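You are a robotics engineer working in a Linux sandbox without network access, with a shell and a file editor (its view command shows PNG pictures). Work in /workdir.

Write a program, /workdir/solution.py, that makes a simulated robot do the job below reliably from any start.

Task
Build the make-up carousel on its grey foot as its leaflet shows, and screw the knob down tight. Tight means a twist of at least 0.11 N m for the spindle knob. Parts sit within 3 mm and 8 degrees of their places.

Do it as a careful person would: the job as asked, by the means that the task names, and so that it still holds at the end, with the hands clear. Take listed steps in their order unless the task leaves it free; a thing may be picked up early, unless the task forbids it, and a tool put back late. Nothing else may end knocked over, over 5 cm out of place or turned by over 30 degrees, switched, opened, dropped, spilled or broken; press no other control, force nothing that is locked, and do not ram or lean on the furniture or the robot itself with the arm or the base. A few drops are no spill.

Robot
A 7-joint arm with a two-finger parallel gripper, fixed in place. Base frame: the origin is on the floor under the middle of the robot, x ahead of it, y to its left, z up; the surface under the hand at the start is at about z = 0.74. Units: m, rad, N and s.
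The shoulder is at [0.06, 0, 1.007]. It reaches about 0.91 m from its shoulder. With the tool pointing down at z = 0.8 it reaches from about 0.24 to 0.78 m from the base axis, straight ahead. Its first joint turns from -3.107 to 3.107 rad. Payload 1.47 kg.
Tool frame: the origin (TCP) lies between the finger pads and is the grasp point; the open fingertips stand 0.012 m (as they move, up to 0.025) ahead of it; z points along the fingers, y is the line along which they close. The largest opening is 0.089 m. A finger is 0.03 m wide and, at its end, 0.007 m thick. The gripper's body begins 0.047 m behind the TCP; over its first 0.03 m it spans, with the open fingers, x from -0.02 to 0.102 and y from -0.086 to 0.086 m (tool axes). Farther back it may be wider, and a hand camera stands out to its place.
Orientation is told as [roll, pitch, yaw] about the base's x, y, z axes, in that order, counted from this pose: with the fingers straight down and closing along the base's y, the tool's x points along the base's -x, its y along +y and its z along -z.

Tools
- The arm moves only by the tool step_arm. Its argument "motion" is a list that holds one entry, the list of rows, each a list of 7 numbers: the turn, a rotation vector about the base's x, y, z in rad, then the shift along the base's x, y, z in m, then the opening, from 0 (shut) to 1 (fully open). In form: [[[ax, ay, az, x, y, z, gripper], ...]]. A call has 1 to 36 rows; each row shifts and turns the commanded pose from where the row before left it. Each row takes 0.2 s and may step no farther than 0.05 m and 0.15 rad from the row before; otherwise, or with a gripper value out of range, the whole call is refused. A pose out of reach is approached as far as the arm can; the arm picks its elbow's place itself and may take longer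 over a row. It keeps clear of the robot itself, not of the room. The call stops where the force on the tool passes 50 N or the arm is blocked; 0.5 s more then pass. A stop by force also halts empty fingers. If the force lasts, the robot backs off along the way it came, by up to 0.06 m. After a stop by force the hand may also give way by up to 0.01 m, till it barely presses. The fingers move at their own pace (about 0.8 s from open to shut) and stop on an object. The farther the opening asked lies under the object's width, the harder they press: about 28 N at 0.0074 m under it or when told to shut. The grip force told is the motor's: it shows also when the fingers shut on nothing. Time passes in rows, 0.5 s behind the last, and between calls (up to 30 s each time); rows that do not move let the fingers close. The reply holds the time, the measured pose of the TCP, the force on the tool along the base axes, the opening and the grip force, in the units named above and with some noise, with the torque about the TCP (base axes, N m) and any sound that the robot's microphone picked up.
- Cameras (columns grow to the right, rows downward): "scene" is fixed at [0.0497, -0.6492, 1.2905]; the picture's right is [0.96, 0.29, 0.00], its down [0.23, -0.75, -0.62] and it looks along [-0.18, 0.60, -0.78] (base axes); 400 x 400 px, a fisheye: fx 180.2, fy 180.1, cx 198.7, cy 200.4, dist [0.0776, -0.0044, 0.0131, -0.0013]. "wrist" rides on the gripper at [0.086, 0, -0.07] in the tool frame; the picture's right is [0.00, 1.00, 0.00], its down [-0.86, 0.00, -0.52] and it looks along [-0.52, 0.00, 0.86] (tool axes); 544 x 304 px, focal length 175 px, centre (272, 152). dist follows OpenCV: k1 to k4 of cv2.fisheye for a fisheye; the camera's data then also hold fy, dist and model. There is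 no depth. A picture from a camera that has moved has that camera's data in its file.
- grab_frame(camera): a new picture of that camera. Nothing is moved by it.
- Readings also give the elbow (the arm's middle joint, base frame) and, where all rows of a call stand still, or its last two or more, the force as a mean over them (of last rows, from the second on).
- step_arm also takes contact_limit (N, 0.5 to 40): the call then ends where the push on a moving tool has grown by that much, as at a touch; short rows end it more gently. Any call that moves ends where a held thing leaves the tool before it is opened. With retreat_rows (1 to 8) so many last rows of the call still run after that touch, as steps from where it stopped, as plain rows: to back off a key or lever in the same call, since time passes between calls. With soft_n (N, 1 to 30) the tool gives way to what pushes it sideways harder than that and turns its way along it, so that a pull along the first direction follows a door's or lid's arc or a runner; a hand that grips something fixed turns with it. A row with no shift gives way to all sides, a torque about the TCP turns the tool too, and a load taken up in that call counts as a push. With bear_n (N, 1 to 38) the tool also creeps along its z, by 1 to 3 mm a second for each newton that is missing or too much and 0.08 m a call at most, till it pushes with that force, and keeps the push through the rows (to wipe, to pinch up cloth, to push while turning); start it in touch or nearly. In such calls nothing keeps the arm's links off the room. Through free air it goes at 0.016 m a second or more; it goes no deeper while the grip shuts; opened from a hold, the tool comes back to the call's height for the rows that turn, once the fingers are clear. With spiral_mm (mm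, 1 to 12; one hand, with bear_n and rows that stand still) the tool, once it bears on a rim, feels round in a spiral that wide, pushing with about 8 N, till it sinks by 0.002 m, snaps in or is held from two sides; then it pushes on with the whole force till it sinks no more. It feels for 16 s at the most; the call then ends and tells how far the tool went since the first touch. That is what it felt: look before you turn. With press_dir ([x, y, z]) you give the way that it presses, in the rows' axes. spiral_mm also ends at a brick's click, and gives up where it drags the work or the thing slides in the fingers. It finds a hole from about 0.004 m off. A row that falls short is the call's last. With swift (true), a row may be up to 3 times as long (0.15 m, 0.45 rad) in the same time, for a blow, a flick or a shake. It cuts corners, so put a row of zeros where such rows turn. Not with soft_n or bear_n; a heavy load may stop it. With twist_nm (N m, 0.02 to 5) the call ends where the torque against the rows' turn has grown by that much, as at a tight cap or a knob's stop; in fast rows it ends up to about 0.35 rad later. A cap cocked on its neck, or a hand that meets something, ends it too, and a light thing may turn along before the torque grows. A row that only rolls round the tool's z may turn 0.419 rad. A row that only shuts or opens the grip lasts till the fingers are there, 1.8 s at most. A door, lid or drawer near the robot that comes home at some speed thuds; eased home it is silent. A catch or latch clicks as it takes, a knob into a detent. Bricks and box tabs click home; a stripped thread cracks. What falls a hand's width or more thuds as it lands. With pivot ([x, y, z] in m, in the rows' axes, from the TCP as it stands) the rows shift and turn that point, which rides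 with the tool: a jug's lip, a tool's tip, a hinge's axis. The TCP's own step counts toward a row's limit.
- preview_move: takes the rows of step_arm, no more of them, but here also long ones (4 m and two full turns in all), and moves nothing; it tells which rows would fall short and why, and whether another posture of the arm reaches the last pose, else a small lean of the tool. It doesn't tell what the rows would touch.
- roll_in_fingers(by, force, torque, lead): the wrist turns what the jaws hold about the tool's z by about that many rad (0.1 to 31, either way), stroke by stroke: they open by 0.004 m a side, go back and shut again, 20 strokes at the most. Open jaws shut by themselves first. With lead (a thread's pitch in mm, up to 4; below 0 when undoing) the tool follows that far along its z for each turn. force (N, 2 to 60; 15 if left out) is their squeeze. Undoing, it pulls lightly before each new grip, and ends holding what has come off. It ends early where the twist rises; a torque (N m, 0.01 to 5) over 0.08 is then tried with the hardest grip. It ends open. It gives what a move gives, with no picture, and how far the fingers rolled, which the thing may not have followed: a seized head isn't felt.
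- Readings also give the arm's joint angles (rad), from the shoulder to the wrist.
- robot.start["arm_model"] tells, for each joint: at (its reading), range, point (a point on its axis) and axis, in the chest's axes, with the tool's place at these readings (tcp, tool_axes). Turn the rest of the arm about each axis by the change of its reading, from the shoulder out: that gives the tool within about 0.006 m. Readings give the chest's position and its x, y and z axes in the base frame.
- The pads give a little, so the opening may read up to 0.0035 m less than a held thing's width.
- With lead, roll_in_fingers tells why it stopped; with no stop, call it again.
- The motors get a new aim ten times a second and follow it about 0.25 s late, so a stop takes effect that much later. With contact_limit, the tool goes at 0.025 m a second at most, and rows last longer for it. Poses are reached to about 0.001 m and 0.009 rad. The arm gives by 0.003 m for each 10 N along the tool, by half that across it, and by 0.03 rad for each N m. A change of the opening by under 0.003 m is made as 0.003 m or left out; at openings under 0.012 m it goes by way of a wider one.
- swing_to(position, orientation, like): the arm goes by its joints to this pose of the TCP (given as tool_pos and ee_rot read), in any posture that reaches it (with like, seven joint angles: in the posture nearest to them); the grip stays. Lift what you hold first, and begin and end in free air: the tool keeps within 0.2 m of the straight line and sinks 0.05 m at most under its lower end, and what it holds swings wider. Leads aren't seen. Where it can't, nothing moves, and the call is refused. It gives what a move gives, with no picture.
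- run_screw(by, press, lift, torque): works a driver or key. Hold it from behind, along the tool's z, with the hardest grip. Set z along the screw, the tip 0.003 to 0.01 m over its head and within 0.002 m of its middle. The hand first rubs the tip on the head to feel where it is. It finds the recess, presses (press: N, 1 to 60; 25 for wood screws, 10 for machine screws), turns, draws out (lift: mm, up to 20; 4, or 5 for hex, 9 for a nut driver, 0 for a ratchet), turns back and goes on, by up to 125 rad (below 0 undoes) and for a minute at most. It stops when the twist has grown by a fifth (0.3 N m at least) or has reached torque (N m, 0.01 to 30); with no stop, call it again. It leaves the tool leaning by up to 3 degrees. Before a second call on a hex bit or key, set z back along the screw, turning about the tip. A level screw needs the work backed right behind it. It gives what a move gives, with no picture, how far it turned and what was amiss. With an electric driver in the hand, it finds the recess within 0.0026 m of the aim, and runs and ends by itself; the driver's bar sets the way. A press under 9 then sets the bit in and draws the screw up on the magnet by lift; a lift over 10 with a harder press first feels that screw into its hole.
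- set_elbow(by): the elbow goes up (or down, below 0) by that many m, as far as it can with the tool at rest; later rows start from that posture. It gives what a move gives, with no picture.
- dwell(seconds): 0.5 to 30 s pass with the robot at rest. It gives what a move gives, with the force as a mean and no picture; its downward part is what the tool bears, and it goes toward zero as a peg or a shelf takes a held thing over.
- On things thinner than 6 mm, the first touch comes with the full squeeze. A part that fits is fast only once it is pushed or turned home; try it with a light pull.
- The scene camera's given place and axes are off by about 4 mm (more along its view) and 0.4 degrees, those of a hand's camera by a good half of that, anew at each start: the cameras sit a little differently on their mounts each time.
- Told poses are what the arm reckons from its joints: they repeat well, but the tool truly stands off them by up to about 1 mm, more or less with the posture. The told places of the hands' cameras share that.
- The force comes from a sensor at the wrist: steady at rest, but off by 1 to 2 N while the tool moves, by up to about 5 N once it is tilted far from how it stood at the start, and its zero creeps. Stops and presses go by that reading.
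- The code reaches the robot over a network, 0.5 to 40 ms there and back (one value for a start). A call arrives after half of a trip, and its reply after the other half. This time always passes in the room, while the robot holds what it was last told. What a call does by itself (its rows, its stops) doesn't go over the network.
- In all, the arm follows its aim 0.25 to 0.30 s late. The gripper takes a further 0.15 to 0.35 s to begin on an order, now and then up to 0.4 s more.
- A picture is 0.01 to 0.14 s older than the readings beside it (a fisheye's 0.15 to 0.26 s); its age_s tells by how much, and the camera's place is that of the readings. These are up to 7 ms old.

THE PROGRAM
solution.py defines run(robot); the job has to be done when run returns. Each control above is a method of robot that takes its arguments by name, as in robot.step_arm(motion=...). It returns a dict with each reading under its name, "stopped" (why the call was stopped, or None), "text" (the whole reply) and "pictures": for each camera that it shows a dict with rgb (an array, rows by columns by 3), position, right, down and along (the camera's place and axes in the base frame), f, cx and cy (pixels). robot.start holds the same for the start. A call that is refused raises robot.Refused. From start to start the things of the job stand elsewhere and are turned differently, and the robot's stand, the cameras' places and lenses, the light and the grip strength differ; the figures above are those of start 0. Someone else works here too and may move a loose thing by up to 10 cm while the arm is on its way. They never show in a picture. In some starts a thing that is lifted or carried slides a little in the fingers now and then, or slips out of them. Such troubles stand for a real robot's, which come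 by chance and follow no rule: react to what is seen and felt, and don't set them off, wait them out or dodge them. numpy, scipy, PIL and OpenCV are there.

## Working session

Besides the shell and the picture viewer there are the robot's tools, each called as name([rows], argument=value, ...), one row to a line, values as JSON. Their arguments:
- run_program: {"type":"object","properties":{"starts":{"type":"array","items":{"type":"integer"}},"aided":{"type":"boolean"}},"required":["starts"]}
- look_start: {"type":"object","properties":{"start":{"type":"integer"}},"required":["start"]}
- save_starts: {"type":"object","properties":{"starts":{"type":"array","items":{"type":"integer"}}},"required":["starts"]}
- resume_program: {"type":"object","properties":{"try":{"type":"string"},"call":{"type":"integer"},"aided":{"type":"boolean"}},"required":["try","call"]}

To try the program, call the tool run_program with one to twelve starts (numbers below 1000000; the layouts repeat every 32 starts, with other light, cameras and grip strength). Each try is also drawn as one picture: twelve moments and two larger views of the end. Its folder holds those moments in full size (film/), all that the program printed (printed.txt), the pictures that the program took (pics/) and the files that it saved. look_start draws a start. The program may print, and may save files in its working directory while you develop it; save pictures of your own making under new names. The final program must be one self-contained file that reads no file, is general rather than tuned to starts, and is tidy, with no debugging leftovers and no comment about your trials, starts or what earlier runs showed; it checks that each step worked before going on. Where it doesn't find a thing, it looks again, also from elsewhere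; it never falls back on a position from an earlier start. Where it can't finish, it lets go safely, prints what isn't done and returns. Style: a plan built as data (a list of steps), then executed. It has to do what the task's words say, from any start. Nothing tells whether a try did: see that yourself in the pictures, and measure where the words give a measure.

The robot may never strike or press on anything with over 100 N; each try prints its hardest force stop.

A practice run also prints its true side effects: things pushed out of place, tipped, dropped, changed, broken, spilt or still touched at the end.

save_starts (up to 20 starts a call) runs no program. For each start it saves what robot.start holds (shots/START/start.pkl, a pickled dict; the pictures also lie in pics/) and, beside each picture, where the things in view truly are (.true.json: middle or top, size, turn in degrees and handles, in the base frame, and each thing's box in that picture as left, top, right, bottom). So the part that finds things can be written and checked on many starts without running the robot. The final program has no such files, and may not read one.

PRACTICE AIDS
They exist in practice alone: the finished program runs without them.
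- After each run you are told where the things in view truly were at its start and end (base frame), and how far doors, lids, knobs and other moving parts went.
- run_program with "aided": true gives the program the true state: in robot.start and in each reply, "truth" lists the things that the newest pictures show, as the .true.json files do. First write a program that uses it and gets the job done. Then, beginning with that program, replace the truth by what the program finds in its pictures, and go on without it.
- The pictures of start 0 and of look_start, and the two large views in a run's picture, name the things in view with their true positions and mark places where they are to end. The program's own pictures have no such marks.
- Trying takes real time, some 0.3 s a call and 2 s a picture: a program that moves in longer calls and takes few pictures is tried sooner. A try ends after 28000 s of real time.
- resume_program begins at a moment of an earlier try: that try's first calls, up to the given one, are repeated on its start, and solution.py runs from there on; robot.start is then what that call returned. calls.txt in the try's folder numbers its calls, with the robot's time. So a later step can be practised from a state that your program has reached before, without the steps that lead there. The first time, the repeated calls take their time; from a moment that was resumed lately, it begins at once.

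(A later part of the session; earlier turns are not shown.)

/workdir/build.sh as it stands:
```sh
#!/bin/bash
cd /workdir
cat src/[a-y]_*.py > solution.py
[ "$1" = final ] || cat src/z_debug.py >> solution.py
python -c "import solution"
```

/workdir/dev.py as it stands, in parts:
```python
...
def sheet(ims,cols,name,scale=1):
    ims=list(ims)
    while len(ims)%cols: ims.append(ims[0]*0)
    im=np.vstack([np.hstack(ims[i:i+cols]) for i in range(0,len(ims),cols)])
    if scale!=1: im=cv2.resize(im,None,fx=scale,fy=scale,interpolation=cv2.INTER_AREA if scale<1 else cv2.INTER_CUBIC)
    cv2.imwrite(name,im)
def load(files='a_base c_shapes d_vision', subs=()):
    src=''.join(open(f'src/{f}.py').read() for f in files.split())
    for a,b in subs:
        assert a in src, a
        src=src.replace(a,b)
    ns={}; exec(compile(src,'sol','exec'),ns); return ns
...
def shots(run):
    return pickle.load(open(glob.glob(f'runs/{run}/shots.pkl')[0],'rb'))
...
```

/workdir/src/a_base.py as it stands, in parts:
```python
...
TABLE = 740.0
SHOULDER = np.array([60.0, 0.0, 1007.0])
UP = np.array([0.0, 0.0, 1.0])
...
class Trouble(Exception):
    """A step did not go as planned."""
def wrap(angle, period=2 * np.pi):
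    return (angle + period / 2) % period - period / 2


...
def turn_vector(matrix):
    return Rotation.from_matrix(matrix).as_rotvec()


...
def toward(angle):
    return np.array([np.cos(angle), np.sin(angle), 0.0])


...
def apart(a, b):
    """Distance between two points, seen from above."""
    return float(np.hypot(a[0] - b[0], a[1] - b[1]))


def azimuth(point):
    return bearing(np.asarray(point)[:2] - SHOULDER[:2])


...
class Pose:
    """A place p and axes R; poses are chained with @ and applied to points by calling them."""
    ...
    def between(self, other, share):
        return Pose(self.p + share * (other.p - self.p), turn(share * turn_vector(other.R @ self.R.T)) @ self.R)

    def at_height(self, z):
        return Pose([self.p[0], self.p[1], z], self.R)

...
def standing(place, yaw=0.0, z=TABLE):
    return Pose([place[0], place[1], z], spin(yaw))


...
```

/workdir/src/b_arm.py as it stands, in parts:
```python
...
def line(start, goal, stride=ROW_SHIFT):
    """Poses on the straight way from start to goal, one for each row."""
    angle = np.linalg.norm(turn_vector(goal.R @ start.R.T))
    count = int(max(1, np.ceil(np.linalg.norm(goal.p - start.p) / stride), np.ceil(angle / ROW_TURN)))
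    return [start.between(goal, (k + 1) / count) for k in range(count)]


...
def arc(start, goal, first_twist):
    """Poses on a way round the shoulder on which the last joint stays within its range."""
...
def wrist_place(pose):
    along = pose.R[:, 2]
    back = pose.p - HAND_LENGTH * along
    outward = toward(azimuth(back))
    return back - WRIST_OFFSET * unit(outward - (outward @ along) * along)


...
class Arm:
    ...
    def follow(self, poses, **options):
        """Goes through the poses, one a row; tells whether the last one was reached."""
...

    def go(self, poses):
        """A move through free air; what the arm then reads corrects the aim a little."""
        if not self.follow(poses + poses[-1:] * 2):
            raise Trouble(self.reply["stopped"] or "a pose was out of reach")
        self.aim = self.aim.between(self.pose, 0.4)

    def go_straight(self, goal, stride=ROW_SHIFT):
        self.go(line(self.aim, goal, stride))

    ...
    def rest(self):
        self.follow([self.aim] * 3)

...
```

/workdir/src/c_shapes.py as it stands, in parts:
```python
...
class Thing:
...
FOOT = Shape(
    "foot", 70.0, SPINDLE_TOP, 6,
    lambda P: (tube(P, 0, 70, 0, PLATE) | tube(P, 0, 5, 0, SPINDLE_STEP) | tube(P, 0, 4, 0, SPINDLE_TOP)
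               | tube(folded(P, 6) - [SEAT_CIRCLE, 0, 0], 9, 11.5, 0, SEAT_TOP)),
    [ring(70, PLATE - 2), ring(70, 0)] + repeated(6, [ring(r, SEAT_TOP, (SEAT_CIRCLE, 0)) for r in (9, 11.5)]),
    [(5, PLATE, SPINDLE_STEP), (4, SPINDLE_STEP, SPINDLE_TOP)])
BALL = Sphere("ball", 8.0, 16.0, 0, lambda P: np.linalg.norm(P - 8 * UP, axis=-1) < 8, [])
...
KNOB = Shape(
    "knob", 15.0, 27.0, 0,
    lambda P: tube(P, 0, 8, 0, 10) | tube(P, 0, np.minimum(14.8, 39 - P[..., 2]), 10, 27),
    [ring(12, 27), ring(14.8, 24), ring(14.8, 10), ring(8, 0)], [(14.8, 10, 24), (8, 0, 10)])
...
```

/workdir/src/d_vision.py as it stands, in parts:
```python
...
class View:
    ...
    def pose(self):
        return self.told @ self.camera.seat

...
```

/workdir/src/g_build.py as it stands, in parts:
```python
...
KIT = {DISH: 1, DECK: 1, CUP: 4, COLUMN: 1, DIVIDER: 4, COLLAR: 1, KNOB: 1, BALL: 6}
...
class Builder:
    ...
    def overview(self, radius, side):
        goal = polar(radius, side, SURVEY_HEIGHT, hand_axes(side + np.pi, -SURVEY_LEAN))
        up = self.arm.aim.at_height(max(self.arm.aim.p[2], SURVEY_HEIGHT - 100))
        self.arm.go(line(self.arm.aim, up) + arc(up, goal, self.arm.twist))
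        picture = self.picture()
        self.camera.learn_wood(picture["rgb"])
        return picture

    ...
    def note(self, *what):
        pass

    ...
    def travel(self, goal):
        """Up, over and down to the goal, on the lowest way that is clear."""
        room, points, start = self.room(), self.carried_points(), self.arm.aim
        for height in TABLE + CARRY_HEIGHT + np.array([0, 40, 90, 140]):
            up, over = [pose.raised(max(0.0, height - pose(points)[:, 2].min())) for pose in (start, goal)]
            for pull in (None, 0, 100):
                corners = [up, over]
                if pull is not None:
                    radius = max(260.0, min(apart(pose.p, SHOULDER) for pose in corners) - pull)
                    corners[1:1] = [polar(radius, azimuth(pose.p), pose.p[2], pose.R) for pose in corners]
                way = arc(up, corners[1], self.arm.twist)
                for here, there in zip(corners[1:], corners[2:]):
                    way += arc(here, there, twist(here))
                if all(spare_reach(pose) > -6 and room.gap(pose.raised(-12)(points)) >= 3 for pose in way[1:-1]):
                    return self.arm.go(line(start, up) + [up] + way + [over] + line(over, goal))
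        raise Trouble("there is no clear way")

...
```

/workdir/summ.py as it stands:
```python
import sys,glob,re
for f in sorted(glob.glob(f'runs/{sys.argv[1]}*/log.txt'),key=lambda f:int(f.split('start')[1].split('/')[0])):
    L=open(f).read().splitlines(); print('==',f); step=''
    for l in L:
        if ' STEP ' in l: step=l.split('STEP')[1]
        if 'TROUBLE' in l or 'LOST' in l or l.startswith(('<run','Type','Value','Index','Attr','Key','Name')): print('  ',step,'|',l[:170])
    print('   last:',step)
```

View /workdir/v/a.png

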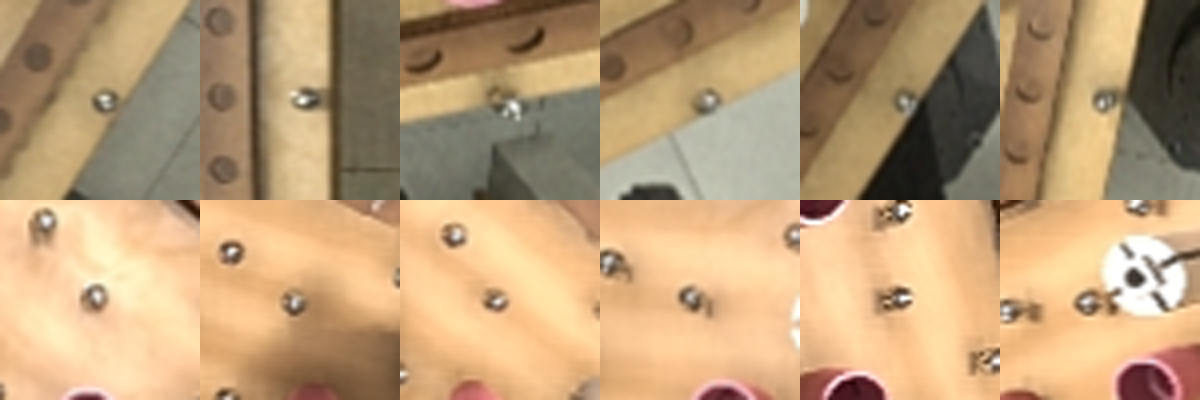

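```bash
cd /workdir && cat > t8.py <<'E'
from dev import *
np.set_printoptions(suppress=True,precision=2,linewidth=200)
for s in (1,3,6):
    S=shots(f'020_start{s}')['shots']
    print(s)
    for x in S[::9]+S[-1:]: print('  ',np.array(x['reply']['joint angles']),np.array(x['reply']['tool_pos']),x['reply']['elbow'][2])
S=shots('020_start5')['shots']; S6=shots('020_start6')['shots']
sheet([x['pic']['rgb'][...,::-1] for x in (S[49],S[50],S6[61],S6[62],S6[74],S6[80])],2,'v/a.png')
import pickle
m=pickle.load(open('shots/3/start.pkl','rb'))['arm_model']; print([j['range'] for j in m['joints']] if 'joints' in m else m)
E
python3 t8.py; grep -A4 "STEP dish" runs/020_start5/log.txt
```

```text
1
   [-0.99 -0.08 -0.02  1.9  -0.    1.32  2.13] [ 0.3  -0.39  1.05] 1.3029
   [ 1.1  -0.69 -1.44  1.78 -0.89  1.15  0.55] [ 0.49 -0.39  1.07] 1.2381
   [ 1.34 -0.43 -1.39  2.11 -0.46  1.16  2.06] [ 0.5  -0.09  0.96] 1.2769
   [ 0.98 -0.92 -1.49  2.65 -1.16  1.04  0.92] [ 0.36 -0.14  0.8 ] 1.1881
   [ 1.84 -0.64 -2.06  1.74 -0.61  1.15  2.58] [ 0.57 -0.23  0.9 ] 1.227
   [ 0.1  -1.53 -0.62  2.44 -1.12  1.9   1.  ] [ 0.08 -0.33  1.07] 1.0608
   [ 1.21 -1.28 -0.64  2.48 -0.93  1.55  0.82] [ 0.39 -0.01  1.07] 1.1321
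   [ 2.22 -1.23 -1.13  1.73 -1.41  1.63  0.72] [0.63 0.11 1.07] 1.127
   [ 1.75 -1.48 -0.93  1.73 -1.67  1.91  0.73] [ 0.59 -0.24  1.07] 1.066
   [ 1.54 -1.68 -0.55  2.42 -1.21  2.13  1.09] [ 0.38 -0.1   1.07] 1.0189
3
   [ 1.29 -0.46 -0.67  2.1  -0.28  1.42 -2.42] [0.4  0.16 1.06] 1.2881
   [ 0.54 -0.86 -0.06  2.57 -0.07  1.03  0.06] [0.36 0.14 1.07] 1.2391
6
   [ 0.71  0.03  0.03  1.82 -0.    1.29 -2.4 ] [0.42 0.33 1.03] 1.2981
   [ 0.1   0.04  0.16  1.84 -0.02  0.86  0.01] [0.62 0.15 1.07] 1.2982
   [ 0.19  0.28  0.53  1.75 -0.15  1.15 -2.55] [0.49 0.33 0.96] 1.2752
   [ 0.61  0.07 -0.02  2.54  0.    0.54  0.07] [0.38 0.22 0.8 ] 1.2961
   [ 0.15  0.32 -0.35  1.86  0.14  0.99  0.78] [ 0.59 -0.09  0.9 ] 1.2701
   [ 0.44  0.34  0.16  2.06 -0.09  0.74 -1.6 ] [0.49 0.28 0.82] 1.2651
   [ 0.53 -0.07  0.35  2.59  0.04  0.62 -0.16] [0.3  0.28 0.82] 1.303
   [ 1.53 -0.88  0.24  2.56  0.28  1.06 -0.24] [-0.04  0.32  1.07] 1.2321
   [ 0.99  0.04  0.12  1.84 -0.    0.86  0.  ] [0.32 0.52 1.07] 1.2979
   [ 0.41  0.46 -0.08  1.55  0.21  0.98 -0.85] [0.65 0.24 0.94] 1.246
   [ 0.52 -1.1  -0.57  2.51 -0.74  1.32  0.64] [ 0.36 -0.14  1.07] 1.1799
   [ 2.8  -1.05 -1.94  1.45 -0.98  1.32 -0.21] [0.63 0.25 0.84] 1.135
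   [ 2.56 -1.2  -1.15  1.74 -1.38  1.6   0.72] [0.56 0.3  1.07] 1.134
   [ 2.94 -1.14 -1.19  1.74 -1.33  1.54  0.71] [0.4  0.47 1.07] 1.1472
{'at': [1.28613, -0.46304, -0.66532, 2.10103, -0.28239, 1.41895, -2.42461], 'range': [[-3.05433, 3.05433], [-2.02458, 2.05949], [-3.05433, 3.05433], [-0.05236, 3.15905], [-3.05433, 3.05433], [-1.65806, 3.10669], [-3.05433, 3.05433]], 'point': [[0.06, 0.0, 0.0], [0.06, 0.0, 0.0], [0.0232, -0.1256, 0.2621], [0.0647, -0.0993, 0.2806], [0.3425, 0.1144, 0.303], [0.3425, 0.1144, 0.303], [0.3999, 0.1645, 0.2062]], 'axis': [[0.0, 0.0, 1.0], [-0.9597, 0.2809, 0.0], [-0.1255, -0.4287, 0.8947], [-0.5999, 0.751, 0.2758], [0.7451, 0.65, -0.1493], [-0.6574, 0.7536, 0.0002], [0.0014, 0.0015, -1.0]], 'slides': [False, False, False, False, False, False, False], 'tcp': [0.4001, 0.1647, 0.0564], 'tool_axes': [[-1.0, -0.0003, -0.0014], [-0.0003, 1.0, 0.0015], [0.0014, 0.0015, -1.0]]}
[283 #48] STEP dish over the spindle
[293 #49] sight dish [308.93  72.93 740.  ] r[0.0, 0.0, -0.0] 0.45 | err [-0.1 -0.1  0. ] yaw 0 tilt 0
[295 #50] TROUBLE the dish is not where it was
[337 #62] sight dish [310.05  72.13 740.  ] r[-0.0, -0.0, 0.0] 0.45 | err [ 1.1 -0.9  0. ] yaw 0 tilt 0
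[339 #63] TROUBLE the dish is not where it was
```

View /workdir/v/a.png

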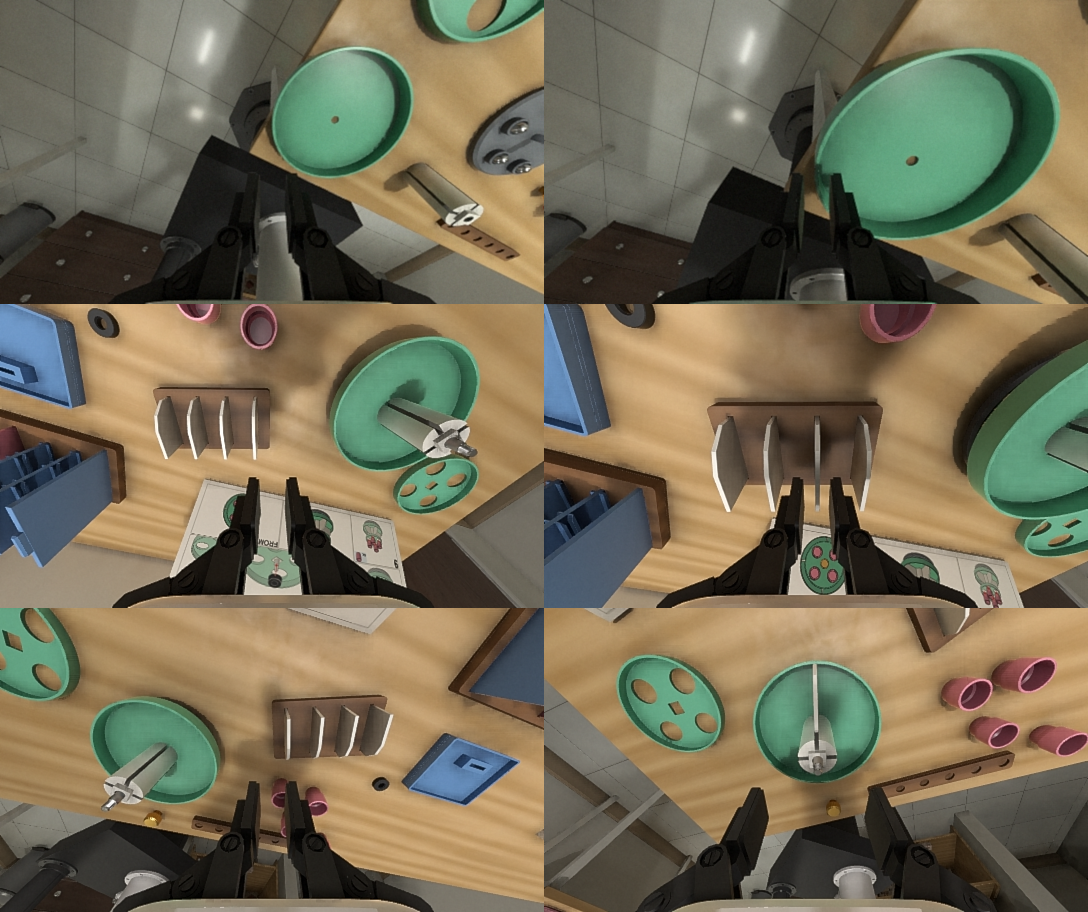

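```bash
cd /workdir && python3 - <<'E'
s=open('src/b_arm.py').read()
old=s[s.index("    def go(self, poses):"):s.index("    def go_straight(")]
new='''    def raise_elbow(self):
        """Brings the elbow back over the line from the shoulder to the wrist, where it has drifted aside."""
        aside = (1000 * np.array(self.reply["elbow"]) - SHOULDER) @ np.cross(UP, toward(azimuth(wrist_place(self.pose))))
        if abs(aside) > 40:
            self.note(self.robot.set_elbow(by=0.3))
            self.aim = self.pose

    def go(self, poses):
        """A move through free air; what the arm then reads corrects the aim a little."""
        for _ in range(2):
            self.raise_elbow()
            if self.follow(poses + poses[-1:] * 2):
                self.aim = self.aim.between(self.pose, 0.4)
                return
            if self.reply["stopped"]:
                break
            poses = poses[min(range(len(poses)), key=lambda k: len(line(self.aim, poses[k], 10.0))):]
            poses = line(self.aim, poses[0]) + poses[1:]
        raise Trouble(self.reply["stopped"] or "a pose was out of reach")

'''
s=s.replace(old,new)
open('src/b_arm.py','w').write(s)
s=open('src/g_build.py').read()
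s=s.replace('''        self.arm.go(line(self.arm.aim, up) + arc(up, goal, self.arm.twist))
        picture''','''        self.arm.raise_elbow()
        self.arm.follow(line(self.arm.aim, up) + arc(up, goal, self.arm.twist) + [goal] * 2)
        self.arm.rest()
        picture''')
s=s.replace('''                    return self.arm.go(line(start, up) + [up] + way + [over] + line(over, goal))
''','''                    self.arm.go(line(start, up) + [up] + way)
                    return self.arm.go_straight(goal)
''')
open('src/g_build.py','w').write(s)
E
cat > src/z_debug.py <<'E'


# ---- development only
import pickle, time, traceback, sys
np.set_printoptions(suppress=True, precision=2, linewidth=200)
SHOTS = []
RESCUE = True
NAMES = {shape.name: shape for shape in KIT}
def _fmt(x):
    if isinstance(x, Thing): return f"{x.shape.name} {_fmt(x.pose)}"
    if isinstance(x, Pose): return f"{x.p.round(2)} r{turn_vector(x.R).round(3).tolist()}"
    if isinstance(x, View): return "view"
    if isinstance(x, (float, np.floating)): return f"{x:.2f}"
    return str(x)
def _truth(b, shape, near):
    T = [t for t in (getattr(b, 'truth', None) or []) if t['name'].split()[-1] == shape.name]
    if not T: return ""
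    c = near(shape.height / 2 * UP)
    t = min(T, key=lambda t: np.linalg.norm(1000 * np.array(t['centre']) - c))
    return f" | err {(c - 1000 * np.array(t['centre'])).round(1)} yaw {np.degrees(wrap(near.yaw - np.radians(t['yaw']), 2 * np.pi / shape.order)) if shape.order else 0:.0f} tilt {t['tilt']}"
def _note(b, *what):
    extra = ""
    if what[0] == "sight": extra = _truth(b, what[1].shape, what[1].pose)
    if what[0] in ("gripped", "hold"): extra = _truth(b, what[1].shape, b.arm.pose @ what[1].pose)
    if what[0] == "foot": extra = _truth(b, FOOT, b.carousel) + _truth(b, KNOB, b.carousel @ b.built[-1].pose)
    if what[0] == "carousel": extra = _truth(b, FOOT, what[1])
    if what[0] == "seated": extra = _truth(b, b.built[-1].shape, b.carousel @ b.built[-1].pose)
    if what[0] == "TROUBLE": extra = " || " + b.arm.reply["text"][:0] + str([l for l in b.arm.reply["text"].splitlines() if "reach" in l or "stop" in l])[:200]
    LOG.write(f"[{b.arm.reply['clock']:.0f} #{len(SHOTS) - 1} c{CALLS[0]}] " + " ".join(map(_fmt, what)) + extra + "\n"); LOG.flush()
Builder.note = _note
def _true_loose(b, truth):
    out = []
    for t in truth or []:
        shape, c = NAMES.get(t['name'].split()[-1]), 1000 * np.array(t['centre'])
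        if shape and c[2] - shape.height / 2 < TABLE + 10 and (t['tilt'] < 5 or shape is BALL) and apart(c, b.carousel.p) > 70:
            out.append(Thing(shape, standing(c, np.radians(t['yaw']) * (shape.order > 0), TABLE if c[2] - shape.height / 2 < TABLE + 2 else c[2] - shape.height / 2)))
    return out
def _picture(b):
    r = b.robot.grab_frame(camera="wrist"); b.truth = r.get("truth")
    f = sys._getframe(1); tag = []
    while f and f.f_code.co_name != "carry_out": tag.append(f.f_code.co_name); f = f.f_back
    SHOTS.append(dict(pic=r["pictures"]["wrist"], truth=b.truth, tag=tag[:4], reply={k: v for k, v in b.arm.reply.items() if k not in ("truth", "pictures", "text")}, state=_state(b)))
    if RESCUE and b.truth and getattr(b, "loose", None) and "survey" not in tag:
        T = _true_loose(b, b.truth)
        for t in T:
            same = [l for l in b.loose if l.shape is t.shape]
            if b.held and b.held.shape is t.shape and apart(t.pose.p, (b.arm.pose @ b.held.pose).p) < 20: continue
            if same and min(apart(l.pose.p, t.pose.p) for l in same) > 12:
                free = [l for l in same if min(apart(l.pose.p, u.pose.p) for u in T if u.shape is t.shape) > 12 and apart(l.pose.p, t.pose.p) < 115]
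                if free:
                    l = min(free, key=lambda l: apart(l.pose.p, t.pose.p)); b.note("MOVED", l, "->", t); l.pose = t.pose
    return r["pictures"]["wrist"]
def _state(b):
    P = lambda p: (p.p.copy(), p.R.copy())
    if not hasattr(b, "surveys"): return None
    return dict(carousel=b.carousel and P(b.carousel), built=[(t.shape.name, P(t.pose)) for t in b.built], loose=[(t.shape.name, P(t.pose)) for t in b.loose],
                held=b.held and (b.held.shape.name, P(b.held.pose)), seat=P(b.camera.seat), wood=b.camera.wood)
Builder.picture = _picture
_find_parts, _sight = Builder.find_parts, Builder.sight
def _find(b, views, allowed):
    if not (RESCUE and b.truth): return _find_parts(b, views, allowed)
    for shot in SHOTS[::-1][:len(views)]:
        for t in _true_loose(b, shot['truth']):
            if not any(l.shape is t.shape and apart(l.pose.p, t.pose.p) < 10 for l in b.loose): b.loose.append(t)
def _sight2(b, thing, views, span):
    if not (RESCUE and b.truth): return _sight(b, thing, views, span)
    before = thing.pose
    t = min([t for t in _true_loose(b, b.truth) if t.shape is thing.shape] or [Thing(thing.shape, before)], key=lambda t: apart(t.pose.p, before.p))
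    try: _sight(b, thing, views, span)
    except Trouble: b.loose.append(thing); thing.pose = Pose()
    if apart(thing.pose.p, t.pose.p) > 3.5 or (thing.shape.order and abs(wrap(thing.pose.yaw - t.pose.yaw, 2 * np.pi / thing.shape.order)) > 0.06):
        b.note("RESCUE", thing, "->", t); thing.pose = t.pose
    thing.pose = thing.pose.at_height(t.pose.p[2])
    return apart(thing.pose.p, before.p)
Builder.find_parts, Builder.sight = _find, _sight2
_init = Builder.__init__
def _new(b, robot):
    global B
    B = b; _init(b, robot)
Builder.__init__ = _new
CALLS = [0]
class _Counting:
    def __init__(self, robot): self.robot = robot
    def __getattr__(self, name):
        value = getattr(self.robot, name)
        if name in ("start", "Refused"): return value
        def call(**kw):
            CALLS[0] += 1
            r = value(**kw)
            if name == "set_elbow": LOG.write(f"   elbow {np.array(B.arm.reply['joint angles'])} -> {np.array(r['joint angles'])} {1000 * (np.array(r['tool_pos']) - B.arm.reply['tool_pos'])} {r['clock'] - B.arm.reply['clock']:.1f}s\n")
            if r.get("sound") or "sound" in r.get("text", ""): LOG.write(f"   SOUND c{CALLS[0]} {[l for l in r['text'].splitlines() if 'sound' in l]}\n")
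            return r
        return call
_run = run
def run(robot):
    global LOG
    LOG = open("log.txt", "w"); t0 = time.process_time()
    try: _run(_Counting(robot))
    except BaseException: print(traceback.format_exc()[-100:]); LOG.write(traceback.format_exc())
    pickle.dump(dict(shots=SHOTS, ground=B.ground, table=B.table, corner=B.grid and B.grid.corner), open("shots.pkl", "wb"))
E
sed -i 's/if .TROUBLE. in l or/if "MOVED" in l or "RESCUE" in l or "SOUND" in l or '"'TROUBLE'"' in l or/' summ.py; ./build.sh; df -h /workdir | tail -1; du -sh runs/020_start6
```

```text
/dev/vda        252G  2.2G   79G   3% /
84M	runs/020_start6
```

run_program(starts=[1,2,3,4], aided=true)

```text
start 1: the program ran to its end; ended at 1028 s after 742 calls; force stops 0; side effects: cs collar is still touched; picture: runs/021_start1/film.png
truly, at the start (base frame, m): carousel foot middle [0.476, -0.125, 0.812], turned 177.0 degrees; turntable dish middle [0.329, 0.084, 0.752], turned -96.0 degrees; grooved column middle [0.332, -0.39, 0.785], turned 163.0 degrees; dish divider middle [0.515, -0.285, 0.775], turned -180.0 degrees; dish divider middle [0.515, -0.325, 0.775], turned -180.0 degrees; dish divider middle [0.515, -0.365, 0.775], turned -180.0 degrees; dish divider middle [0.515, -0.405, 0.775], turned -180.0 degrees; cup deck middle [0.538, 0.072, 0.748], turned -89.0 degrees; brush cup middle [0.325, -0.071, 0.762], turned 3.0 degrees; brush cup middle [0.342, -0.301, 0.762], turned -125.0 degrees; brush cup middle [0.42, -0.324, 0.762], turned 84.0 degrees; brush cup middle [0.285, -0.575, 0.762], turned 122.0 degrees; bearing ball middle [0.212, -0.342, 0.748], turned -31.0 degrees; bearing ball middle [0.313, -0.117, 0.748], turned 133.0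 degrees; bearing ball middle [0.362, -0.134, 0.748], turned -63.0 degrees; bearing ball middle [0.423, -0.227, 0.748], turned -90.0 degrees
truly, at the end (base frame, m): carousel foot middle [0.477, -0.125, 0.812], turned 177.0 degrees; turntable dish middle [0.477, -0.125, 0.78], turned -129.0 degrees; grooved column middle [0.477, -0.125, 0.817], turned -126.0 degrees; dish divider middle [0.502, -0.087, 0.802], turned 58.0 degrees; dish divider middle [0.439, -0.1, 0.802], turned 147.0 degrees; dish divider middle [0.451, -0.163, 0.802], turned -123.0 degrees; cup deck middle [0.473, -0.123, 0.869], turned -125.0 degrees; brush cup middle [0.325, -0.071, 0.762], turned 3.0 degrees; brush cup middle [0.342, -0.301, 0.762], turned -125.0 degrees; brush cup middle [0.42, -0.324, 0.762], turned 84.0 degrees; brush cup middle [0.285, -0.575, 0.762], turned 122.0 degrees; spindle collar middle [0.383, -0.096, 1.051], turned -173.0 degrees; spindle knob middle [0.347, -0.216, 0.753], turned -31.0 degrees; ball block middle [0.26, -0.32, 0.746], turned -90.0 degrees; divider block middle [0.515, -0.345, 0.748], turned -90.0 degrees; carousel leaflet middle [0.744, -0.122, 0.873], turned -96.0 degrees
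not done: collar over the spindle

start 2: the program ran to its end; ended at 294 s after 214 calls; force stops 0; side effects: none; picture: runs/021_start2/film.png
truly, at the start (base frame, m): carousel foot middle [0.521, 0.416, 0.812], turned -86.0 degrees; turntable dish middle [0.414, 0.611, 0.752], turned -93.0 degrees; grooved column middle [0.47, 0.104, 0.785], turned -179.0 degrees; dish divider middle [0.615, 0.295, 0.775], turned 174.0 degrees; dish divider middle [0.611, 0.255, 0.775], turned 174.0 degrees; dish divider middle [0.606, 0.215, 0.775], turned 174.0 degrees; dish divider middle [0.602, 0.175, 0.775], turned 174.0 degrees; cup deck middle [0.641, 0.607, 0.748], turned -178.0 degrees; brush cup middle [0.535, 0.038, 0.762], turned -159.0 degrees; brush cup middle [0.721, 0.085, 0.762], turned -66.0 degrees; brush cup middle [0.45, 0.291, 0.762], turned -66.0 degrees; brush cup middle [0.423, 0.174, 0.762], turned -159.0 degrees; bearing ball middle [0.524, 0.145, 0.748], turned -48.0 degrees; bearing ball middle [0.506, 0.253, 0.748], turned -23.0 degrees; bearing ball middle [0.411, 0.227, 0.748], turned -41.0 degrees; bearing ball middle [0.35, 0.043, 0.748], turned 90.0 degrees
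truly, at the end (base frame, m): carousel foot middle [0.521, 0.416, 0.812], turned -86.0 degrees; turntable dish middle [0.414, 0.611, 0.752], turned -93.0 degrees; grooved column middle [0.47, 0.104, 0.785], turned -179.0 degrees; dish divider middle [0.615, 0.295, 0.775], turned 174.0 degrees; dish divider middle [0.611, 0.255, 0.775], turned 174.0 degrees; dish divider middle [0.606, 0.215, 0.775], turned 174.0 degrees; dish divider middle [0.602, 0.175, 0.775], turned 174.0 degrees; cup deck middle [0.641, 0.607, 0.748], turned -178.0 degrees; brush cup middle [0.535, 0.038, 0.762], turned -159.0 degrees; brush cup middle [0.721, 0.085, 0.762], turned -66.0 degrees; brush cup middle [0.45, 0.291, 0.762], turned -66.0 degrees; brush cup middle [0.423, 0.174, 0.762], turned -159.0 degrees; bearing ball middle [0.506, 0.253, 0.748], turned -23.0 degrees; bearing ball middle [0.411, 0.227, 0.748], turned -41.0 degrees; bearing ball middle [0.35, 0.043, 0.748], turned 90.0 degrees; bearing ball middle [0.487, 0.206, 0.748], turned -92.0 degrees
not done: ball 2 into its seat

start 3: the program ran to its end; ended at 334 s after 234 calls; force stops 0; side effects: none; picture: runs/021_start3/film.png
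truly, at the start (base frame, m): carousel foot middle [0.166, 0.51, 0.812], turned 162.0 degrees; turntable dish middle [-0.05, 0.376, 0.752], turned -10.0 degrees; grooved column middle [0.138, 0.366, 0.785], turned -105.0 degrees; dish divider middle [0.351, 0.583, 0.775], turned -103.0 degrees; dish divider middle [0.39, 0.575, 0.775], turned -103.0 degrees; dish divider middle [0.429, 0.566, 0.775], turned -103.0 degrees; dish divider middle [0.468, 0.557, 0.775], turned -103.0 degrees; cup deck middle [-0.038, 0.568, 0.748], turned 2.0 degrees; brush cup middle [0.107, 0.292, 0.762], turned -110.0 degrees; brush cup middle [0.619, 0.402, 0.762], turned -56.0 degrees; brush cup middle [0.271, 0.373, 0.762], turned -145.0 degrees; brush cup middle [0.577, 0.478, 0.762], turned 114.0 degrees; bearing ball middle [0.456, 0.365, 0.748], turned 161.0 degrees; bearing ball middle [0.294, 0.494, 0.748], turned -37.0 degrees; bearing ball middle [0.487, 0.416, 0.748], turned -83.0 degrees; bearing ball middle [0.301, 0.448, 0.748], turned 1.0 degrees
truly, at the end (base frame, m): carousel foot middle [0.166, 0.51, 0.812], turned 162.0 degrees; turntable dish middle [-0.05, 0.376, 0.752], turned -10.0 degrees; grooved column middle [0.138, 0.366, 0.785], turned -105.0 degrees; dish divider middle [0.351, 0.583, 0.775], turned -103.0 degrees; dish divider middle [0.39, 0.575, 0.775], turned -103.0 degrees; dish divider middle [0.429, 0.566, 0.775], turned -103.0 degrees; dish divider middle [0.468, 0.557, 0.775], turned -103.0 degrees; cup deck middle [-0.038, 0.568, 0.748], turned 2.0 degrees; brush cup middle [0.107, 0.292, 0.762], turned -110.0 degrees; brush cup middle [0.619, 0.402, 0.762], turned -56.0 degrees; brush cup middle [0.271, 0.373, 0.762], turned -145.0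 degrees; brush cup middle [0.577, 0.478, 0.762], turned 114.0 degrees; bearing ball middle [0.156, 0.558, 0.76], turned 53.0 degrees; bearing ball middle [0.294, 0.494, 0.748], turned -37.0 degrees; bearing ball middle [0.201, 0.543, 0.76], turned 101.0 degrees; bearing ball middle [0.301, 0.448, 0.748], turned 1.0 degrees
not done: ball 3 into its seat

start 4: the program ran to its end; ended at 894 s after 647 calls; force stops 0; side effects: cs collar is still touched; picture: runs/021_start4/film.png
truly, at the start (base frame, m): carousel foot middle [0.376, -0.174, 0.812], turned -84.0 degrees; turntable dish middle [0.31, 0.05, 0.752], turned 18.0 degrees; grooved column middle [0.388, -0.436, 0.785], turned -118.0 degrees; dish divider middle [0.545, -0.303, 0.775], turned 180.0 degrees; dish divider middle [0.545, -0.343, 0.775], turned 180.0 degrees; dish divider middle [0.544, -0.383, 0.775], turned 180.0 degrees; dish divider middle [0.544, -0.423, 0.775], turned 180.0 degrees; cup deck middle [0.521, 0.042, 0.748], turned 99.0 degrees; brush cup middle [0.565, -0.196, 0.762], turned 5.0 degrees; brush cup middle [0.31, -0.629, 0.762], turned 35.0 degrees; brush cup middle [0.32, -0.43, 0.762], turned 14.0 degrees; brush cup middle [0.454, -0.537, 0.762], turned 111.0 degrees; spindle collar middle [0.325, -0.521, 0.745], turned -122.0 degrees; spindle knob middle [0.336, -0.311, 0.753], turned -44.0 degrees; ball block middle [0.26, -0.37, 0.746], turned -90.0 degrees
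truly, at the end (base frame, m): carousel foot middle [0.376, -0.173, 0.812], turned -84.0 degrees; turntable dish middle [0.376, -0.173, 0.78], turned -35.0 degrees; grooved column middle [0.377, -0.174, 0.817], turned -56.0 degrees; dish divider middle [0.401, -0.212, 0.802], turned -57.0 degrees; dish divider middle [0.352, -0.136, 0.802], turned 122.0 degrees; dish divider middle [0.339, -0.198, 0.802], turned -148.0 degrees; cup deck middle [0.38, -0.171, 0.869], turned 34.0 degrees; brush cup middle [0.565, -0.196, 0.762], turned 5.0 degrees; brush cup middle [0.31, -0.629, 0.762], turned 35.0 degrees; brush cup middle [0.32, -0.43, 0.762], turned 14.0 degrees; brush cup middle [0.454, -0.537, 0.762], turned 111.0 degrees; spindle collar middle [0.357, -0.162, 1.051], turned -96.0 degrees; spindle knob middle [0.336, -0.311, 0.753], turned -44.0 degrees; ball block middle [0.26, -0.37, 0.746], turned -90.0 degrees; divider block middle [0.544, -0.364, 0.748], turned -90.0 degrees
not done: collar over the spindle
```

```bash
cd /workdir; python3 summ.py 021
```

```text
== runs/021_start1/log.txt
    ball 1 into its seat | [93 #17 c65] RESCUE ball [ 312. -476.  740.] r[0.0, 0.0, 0.0] -> ball [ 316. -480.  740.] r[0.0, 0.0, 0.0]
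    ball 2 into its seat | [130 #22 c91] RESCUE ball [ 419. -225.  740.] r[0.0, 0.0, 0.0] -> ball [ 423. -227.  740.] r[0.0, 0.0, -0.0]
    ball 3 into its seat | [162 #27 c116] RESCUE ball [ 358. -132.  740.] r[0.0, 0.0, 0.0] -> ball [ 362. -134.  740.] r[0.0, 0.0, -0.0]
    ball 5 into its seat | [232 #36 c163] RESCUE ball [ 572. -229.  740.] r[0.0, 0.0, 0.0] -> ball [ 568. -229.  740.] r[0.0, 0.0, -0.0]
    ball 5 into its seat | [234 #37 c165] RESCUE ball [ 574. -228.  740.] r[0.0, 0.0, 0.0] -> ball [ 568. -229.  740.] r[0.0, 0.0, -0.0]
    ball 6 into its seat | [276 #41 c190] RESCUE ball [ 260. -390.  740.] r[0.0, 0.0, 0.0] -> ball [ 212. -342.  740.] r[0.0, 0.0, -0.0]
    ball 6 into its seat | [278 #42 c193] RESCUE ball [ 259. -391.  740.] r[0.0, 0.0, 0.0] -> ball [ 212. -342.  740.] r[0.0, 0.0, -0.0]
    column over the spindle | [367 #53 c252] RESCUE column [0. 0. 0.] r[0.0, 0.0, 0.0] -> column [ 332. -390.  740.] r[0.0, 0.0, 2.845]
    collar over the spindle | [668 #89 c452] RESCUE collar [235.25 -63.27 740.  ] r[-0.0, 0.0, -0.017] -> collar [238. -61. 740.] r[0.0, 0.0, -0.0]
    collar over the spindle | [809 #97 c565] TROUBLE the collar does not go in || []
    collar over the spindle | [915 #104 c651] TROUBLE the collar does not go in || []
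    collar over the spindle | [1025 #111 c739] TROUBLE the collar does not go in || []
   last:  collar over the spindle
== runs/021_start2/log.txt
    make room round the foot | [80 #17 c58] MOVED knob [669.65 493.45 740.  ] r[-0.0, 0.0, 0.0] -> knob [662. 409. 740.] r[0.0, 0.0, -0.0]
    make room round the foot | [80 #17 c58] RESCUE knob [721.92 512.2  740.  ] r[0.0, -0.0, 0.0] -> knob [662. 409. 740.] r[0.0, 0.0, -0.0]
    ball 1 into its seat | [108 #20 c73] RESCUE ball [520. 144. 740.] r[0.0, 0.0, 0.0] -> ball [524. 145. 740.] r[0.0, 0.0, -0.0]
    ball 2 into its seat | [141 #24 c92] RESCUE ball [371. 477. 740.] r[0.0, 0.0, 0.0] -> ball [411. 227. 740.] r[0.0, 0.0, -0.0]
    ball 2 into its seat | [141 #24 c92] TROUBLE the hand cannot get at the ball || []
    ball 2 into its seat | [192 #36 c133] RESCUE ball [371. 477. 740.] r[0.0, 0.0, 0.0] -> ball [411. 227. 740.] r[0.0, 0.0, -0.0]
    ball 2 into its seat | [192 #36 c133] TROUBLE the hand cannot get at the ball || []
    ball 2 into its seat | [243 #48 c173] RESCUE ball [371. 477. 740.] r[0.0, 0.0, 0.0] -> ball [411. 227. 740.] r[0.0, 0.0, -0.0]
    ball 2 into its seat | [243 #48 c173] TROUBLE the hand cannot get at the ball || []
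   last:  ball 2 into its seat
== runs/021_start3/log.txt
    find the foot and the parts | [72 #15 c52] MOVED ball [407. 395. 740.] r[0.0, 0.0, 0.0] -> ball [339. 467. 740.] r[0.0, 0.0, 0.0]
    ball 1 into its seat | [114 #19 c74] MOVED ball [456. 365. 740.] r[0.0, 0.0, 0.0] -> ball [407. 395. 740.] r[0.0, 0.0, 0.0]
    ball 2 into its seat | [132 #21 c83] MOVED ball [407. 395. 740.] r[0.0, 0.0, 0.0] -> ball [456. 365. 740.] r[0.0, 0.0, 0.0]
    ball 2 into its seat | [134 #22 c85] MOVED ball [339. 467. 740.] r[0.0, 0.0, 0.0] -> ball [407. 395. 740.] r[0.0, 0.0, 0.0]
    ball 3 into its seat | [167 #26 c104] RESCUE ball [407. 395. 740.] r[0.0, 0.0, 0.0] -> ball [301. 448. 740.] r[0.0, 0.0, 0.0]
    ball 3 into its seat | [167 #26 c104] TROUBLE the hand cannot get at the ball || []
    ball 3 into its seat | [224 #38 c147] RESCUE ball [407. 395. 740.] r[0.0, 0.0, 0.0] -> ball [301. 448. 740.] r[0.0, 0.0, 0.0]
    ball 3 into its seat | [224 #38 c147] TROUBLE the hand cannot get at the ball || []
    ball 3 into its seat | [281 #50 c191] RESCUE ball [407. 395. 740.] r[0.0, 0.0, 0.0] -> ball [301. 448. 740.] r[0.0, 0.0, 0.0]
    ball 3 into its seat | [281 #50 c191] TROUBLE the hand cannot get at the ball || []
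   last:  ball 3 into its seat
== runs/021_start4/log.txt
    ball 1 into its seat | [87 #17 c60] RESCUE ball [ 384. -560.  740.] r[0.0, 0.0, 0.0] -> ball [ 386. -563.  740.] r[0.0, 0.0, 0.0]
    ball 2 into its seat | [119 #22 c81] RESCUE ball [ 503. -120.  740.] r[0.0, 0.0, 0.0] -> ball [ 507. -122.  740.] r[0.0, 0.0, -0.0]
    ball 3 into its seat | [147 #27 c102] RESCUE ball [ 441. -321.  740.] r[0.0, 0.0, 0.0] -> ball [ 443. -324.  740.] r[0.0, 0.0, -0.0]
    ball 4 into its seat | [176 #32 c124] RESCUE ball [ 295. -567.  740.] r[0.0, 0.0, 0.0] -> ball [ 296. -571.  740.] r[0.0, 0.0, 0.0]
    ball 5 into its seat | [210 #37 c146] RESCUE ball [ 261. -206.  740.] r[0.0, 0.0, 0.0] -> ball [ 262. -210.  740.] r[0.0, 0.0, 0.0]
    ball 6 into its seat | [244 #41 c165] RESCUE ball [0. 0. 0.] r[0.0, 0.0, 0.0] -> ball [ 398. -382.  740.] r[0.0, 0.0, -0.0]
    ball 6 into its seat | [246 #42 c167] RESCUE ball [ 364. -343.  740.] r[0.0, 0.0, 0.0] -> ball [ 398. -382.  740.] r[0.0, 0.0, -0.0]
    column over the spindle | [336 #53 c224] RESCUE column [0. 0. 0.] r[0.0, 0.0, 0.0] -> column [ 388. -436.  740.] r[-0.0, -0.0, -2.059]
    collar over the spindle | [731 #99 c506] TROUBLE the collar does not go in || []
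    collar over the spindle | [801 #106 c568] TROUBLE the collar does not go in || []
    collar over the spindle | [890 #113 c644] TROUBLE the collar does not go in || []
   last:  collar over the spindle
```

```bash
cd /workdir && for s in 1 4; do sed -n '/STEP divider 4/,/STEP collar/p' runs/021_start$s/log.txt | grep -v elbow | cut -c1-170; done; grep elbow runs/021_start1/log.txt | head -12; grep -c elbow runs/021_start*/log.txt
```

```text
[562 #75 c381] STEP divider 4 into its groove
[573 #76 c385] sight divider [ 514.45 -406.06  745.  ] r[-0.0, -0.0, 3.14] 0.55 | err [-0.6 -1.1  0. ] yaw -0 tilt 0
[576 #77 c387] sight divider [ 514.33 -405.79  745.  ] r[-0.0, -0.0, 3.138] 0.57 | err [-0.7 -0.8  0. ] yaw -0 tilt 0
[582 #78 c391] gripped divider [ 0.19 -0.04 61.03] r[-3.141, -0.01, 0.003] 0.53 | err [-0.4 -1.3  0.1] yaw -0 tilt 0
[591 #79 c395] hold divider [-1.92 -0.27 60.93] r[-3.136, -0.012, -0.052] 0.84 | err [-0.1 -0.8  0.8] yaw -0 tilt 0
[591 #79 c395] carousel [ 475.49 -125.15  740.  ] r[-0.0, 0.0, 0.979] 0.65 | err [-0.5 -0.1  0. ] yaw -1 tilt 0
[595 #80 c399] hold divider [-1.84  0.01 61.16] r[-3.141, -0.007, -0.045] 0.87 | err [-0.7  0.1  0.9] yaw -1 tilt 0
[598 #80 c401]   level 78.40 True 79.17 [-0.1  -0.08  0.03]
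[601 #80 c403]   level 63.40 True 63.57 [0.17 0.03 0.  ]
[605 #80 c405]   level 26 True 27.07 [-0.07  0.03 -0.2 ]
[607 #80 c407]   level 24 True 24.87 [-0.15  0.1  -0.09]
[611 #80 c409]   level -1.00 True 0.47 [0.08 0.09 1.66]
[611 #80 c409] lowered 0.47
[617 #81 c414] carousel [ 475.05 -124.93  740.  ] r[-0.0, 0.0, 0.982] 0.67 | err [-0.9  0.1  0. ] yaw -1 tilt 0
[617 #81 c414] seated divider [-0.49  0.04 -1.1 ] r[0.003, 0.007, 0.007] 0.89 | err [ 0.1 -0.3  0. ] yaw -1 tilt 0
[617 #81 c414] STEP deck onto the column
[622 #82 c417] sight deck [537.73  70.7  740.  ] r[-0.0, -0.0, -1.561] 0.86 | err [-0.3 -1.3  0. ] yaw -0 tilt 0
[624 #83 c419] sight deck [537.56  69.72 740.  ] r[-0.0, -0.0, -1.568] 0.52 | err [-0.4 -2.3  0. ] yaw -1 tilt 0
[631 #84 c424] gripped deck [ 0.78 69.48 30.55] r[1.909, 2.493, 0.001] 0.25 | err [ 2.1 -2.1  0.1] yaw 1 tilt 0
[639 #85 c430] hold deck [-0.29 68.6  29.93] r[-1.888, -2.511, -0.013] 0.48 | err [-0.5 -1.7  1.7] yaw 1 tilt 0
[639 #85 c430] carousel [ 475.18 -124.91  740.  ] r[-0.0, 0.0, 0.981] 0.68 | err [-0.8  0.1  0. ] yaw -1 tilt 0
[643 #86 c434] hold deck [-0.03 67.97 29.4 ] r[-1.883, -2.504, -0.007] 0.52 | err [ 0.6 -1.3  2.2] yaw 1 tilt 1
[646 #86 c436]   level 26 True 26.11 [ 0.16 -0.01  0.07]
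[648 #86 c438]   level 24 True 23.71 [ 0.14  0.06 -0.09]
[650 #86 c440]   level 20 True 19.91 [ 0.15 -0.05 -0.04]
[654 #86 c442]   level -1.00 True 0.41 [0.68 0.98 3.71]
[654 #86 c442] lowered 0.41
[660 #87 c447] carousel [ 476.05 -125.25  740.  ] r[-0.0, 0.0, 0.973] 0.32 | err [ 0.  -0.2  0. ] yaw -1 tilt 0
[660 #87 c447] seated deck [-0.2   0.44  0.9 ] r[0.044, 0.005, -0.011] 0.26 | err [ 3.  -3.2 -4. ] yaw 1 tilt 13
[660 #87 c447] STEP collar over the spindle
[530 #75 c353] STEP divider 4 into its groove
[540 #76 c356] sight divider [ 545.83 -306.41  745.  ] r[-0.0, -0.0, 3.134] 0.46 | err [ 1.8 -2.4  0. ] yaw -0 tilt 0
[542 #77 c358] sight divider [ 543.83 -305.19  745.  ] r[0.0, 0.0, -3.135] 0.42 | err [-0.2 -1.2  0. ] yaw 0 tilt 0
[548 #78 c362] gripped divider [ 0.64  0.42 60.45] r[3.141, -0.003, -0.003] 0.49 | err [-0.5 -0.6  0.6] yaw 0 tilt 0
[557 #79 c366] hold divider [-1.51  0.33 60.71] r[-3.138, 0.004, -0.053] 0.67 | err [-1.4  0.1 -0.4] yaw -0 tilt 0
[557 #79 c366] carousel [ 376.72 -173.36  740.  ] r[-0.0, -0.0, 0.564] 0.63 | err [ 0.7 -0.4  0. ] yaw -4 tilt 0
[561 #80 c370] hold divider [-0.9   0.63 59.27] r[3.138, -0.006, 0.054] 0.80 | err [-0.4 -0.4  1.5] yaw 0 tilt 0
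[564 #80 c372]   level 78.40 False 85.05 [-0.02 -0.01  0.33]
[564 #80 c372] lowered 85.05
[567 #81 c376] hold divider [-0.97  0.5  59.32] r[3.14, -0.005, 0.057] 0.80 | err [-0.7 -0.4  1.2] yaw 0 tilt 0
[570 #81 c378]   level 78.40 False 84.85 [0.06 0.   0.74]
[570 #81 c378] lowered 84.85
[573 #82 c382] hold divider [-1.03  0.63 59.36] r[3.138, -0.007, 0.059] 0.81 | err [-1.  -0.5  1. ] yaw 0 tilt 0
[576 #82 c384]   level 78.40 True 78.75 [ 0.07 -0.02 -0.05]
[579 #82 c386]   level 63.40 True 63.65 [ 0.05 -0.1   0.05]
[583 #82 c388]   level 26 True 26.25 [ 0.09 -0.07 -0.14]
[585 #82 c390]   level 24 True 24.45 [-0.02 -0.13 -0.08]
[589 #82 c392]   level -1.00 True 0.25 [0.03 0.   0.46]
[589 #82 c392] lowered 0.25
[595 #83 c397] carousel [ 376.89 -173.44  740.  ] r[-0.0, -0.0, 0.565] 0.65 | err [ 0.9 -0.4  0. ] yaw -4 tilt 0
[595 #83 c397] seated divider [0.13 0.63 1.24] r[0.014, -0.012, 0.004] 0.84 | err [ 0.3 -0.   0. ] yaw -1 tilt 0
[595 #83 c397] STEP deck onto the column
[602 #84 c400] sight deck [521.4   40.31 740.  ] r[-0.0, 0.0, 1.722] 0.70 | err [ 0.4 -1.7  0. ] yaw -0 tilt 0
[604 #85 c402] sight deck [521.82  40.37 740.  ] r[-0.0, 0.0, 1.723] 0.34 | err [ 0.8 -1.6  0. ] yaw -0 tilt 0
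[609 #86 c406] gripped deck [-0.41 69.85 31.83] r[-2.491, 1.91, -0.004] 0.30 | err [ 1.9 -3.   0.2] yaw 1 tilt 0
[616 #87 c410] hold deck [-0.14 68.38 30.09] r[-2.499, 1.892, -0.004] 0.67 | err [-1.1 -1.1  1.8] yaw -0 tilt 0
[616 #87 c410] carousel [ 376.86 -173.51  740.  ] r[-0.0, -0.0, 0.567] 0.70 | err [ 0.9 -0.5  0. ] yaw -4 tilt 0
[620 #88 c414] hold deck [-0.1  68.37 30.34] r[-2.495, 1.893, -0.004] 0.70 | err [-0.3 -1.7  2.4] yaw 0 tilt 0
[622 #88 c416]   level 26 True 26.03 [0.16 0.08 0.09]
[624 #88 c418]   level 24 True 24.23 [0.16 0.   0.16]
[626 #88 c420]   level 20 True 19.53 [ 0.08  0.2  -0.04]
[630 #88 c422]   level -1.00 True 0.23 [0.54 0.67 2.92]
[630 #88 c422] lowered 0.23
[636 #89 c427] carousel [ 376.81 -174.04  740.  ] r[-0.0, -0.0, 0.566] 0.39 | err [ 0.8 -1.   0. ] yaw -4 tilt 0
[636 #89 c427] seated deck [-0.07  0.15 -0.13] r[0.008, 0.009, 0.009] 0.26 | err [-2.2 -3.  -4. ] yaw -1 tilt 13
[636 #89 c427] STEP collar over the spindle
   elbow [-0.38 -0.96 -0.42  2.54 -0.5   1.15  0.43] -> [-0.38 -0.96 -0.42  2.54 -0.5   1.15  0.43] [0.  0.  0.1] 1.0s
   elbow [ 0.26 -0.86 -0.16  2.56 -0.19  1.05  0.16] -> [ 0.26 -0.86 -0.16  2.56 -0.19  1.05  0.16] [0. 0. 0.] 0.9s
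   elbow [-0.06 -0.9  -0.3   2.55 -0.35  1.09  0.3 ] -> [-0.16 -0.88 -0.23  2.56 -0.26  1.06  0.23] [ 0.1  0.1 -0.3] 1.0s
   elbow [-0.37 -0.96 -0.43  2.53 -0.51  1.16  0.45] -> [-0.37 -0.96 -0.43  2.53 -0.51  1.16  0.45] [0.  0.  0.1] 0.9s
   elbow [-0.4  -1.21 -0.62  2.49 -0.87  1.46  0.76] -> [-0.4  -1.21 -0.62  2.49 -0.87  1.46  0.76] [0. 0. 0.] 0.9s
   elbow [ 0.47 -0.7  -1.42  1.78 -0.91  1.16  0.56] -> [ 0.44 -0.25 -1.68  1.83 -0.35  0.9   0.23] [-0.2 -0.5 -0.6] 1.4s
   elbow [ 0.75 -0.27 -1.66  1.82 -0.38  0.92  0.26] -> [ 0.83 -0.16 -1.8   1.83 -0.22  0.88  0.14] [-0.5 -0.6 -0.1] 1.1s
   elbow [ 1.08 -0.2  -1.72  1.84 -0.29  0.89  0.2 ] -> [ 1.08 -0.2  -1.72  1.84 -0.29  0.89  0.2 ] [0. 0. 0.] 0.9s
   elbow [ 1.39 -0.24 -1.69  1.83 -0.33  0.9   0.21] -> [ 1.52 -0.12 -1.89  1.84 -0.16  0.87  0.1 ] [0.  0.1 0. ] 1.1s
   elbow [ 1.74 -0.17 -1.77  1.84 -0.23  0.88  0.15] -> [ 1.74 -0.17 -1.77  1.84 -0.23  0.88  0.15] [0.  0.1 0. ] 0.9s
   elbow [ 2.04 -0.2  -1.74  1.83 -0.28  0.89  0.19] -> [ 2.53 -0.06 -2.29  1.84 -0.07  0.87  0.04] [0.  0.1 0.7] 2.1s
   elbow [ 1.59 -0.36 -2.61  1.84 -0.21  1.    0.11] -> [ 1.59 -0.36 -2.61  1.84 -0.21  1.    0.11] [0.1 0.  0.1] 1.0s
runs/021_start1/log.txt:55
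runs/021_start2/log.txt:17
runs/021_start3/log.txt:28
runs/021_start4/log.txt:13
```

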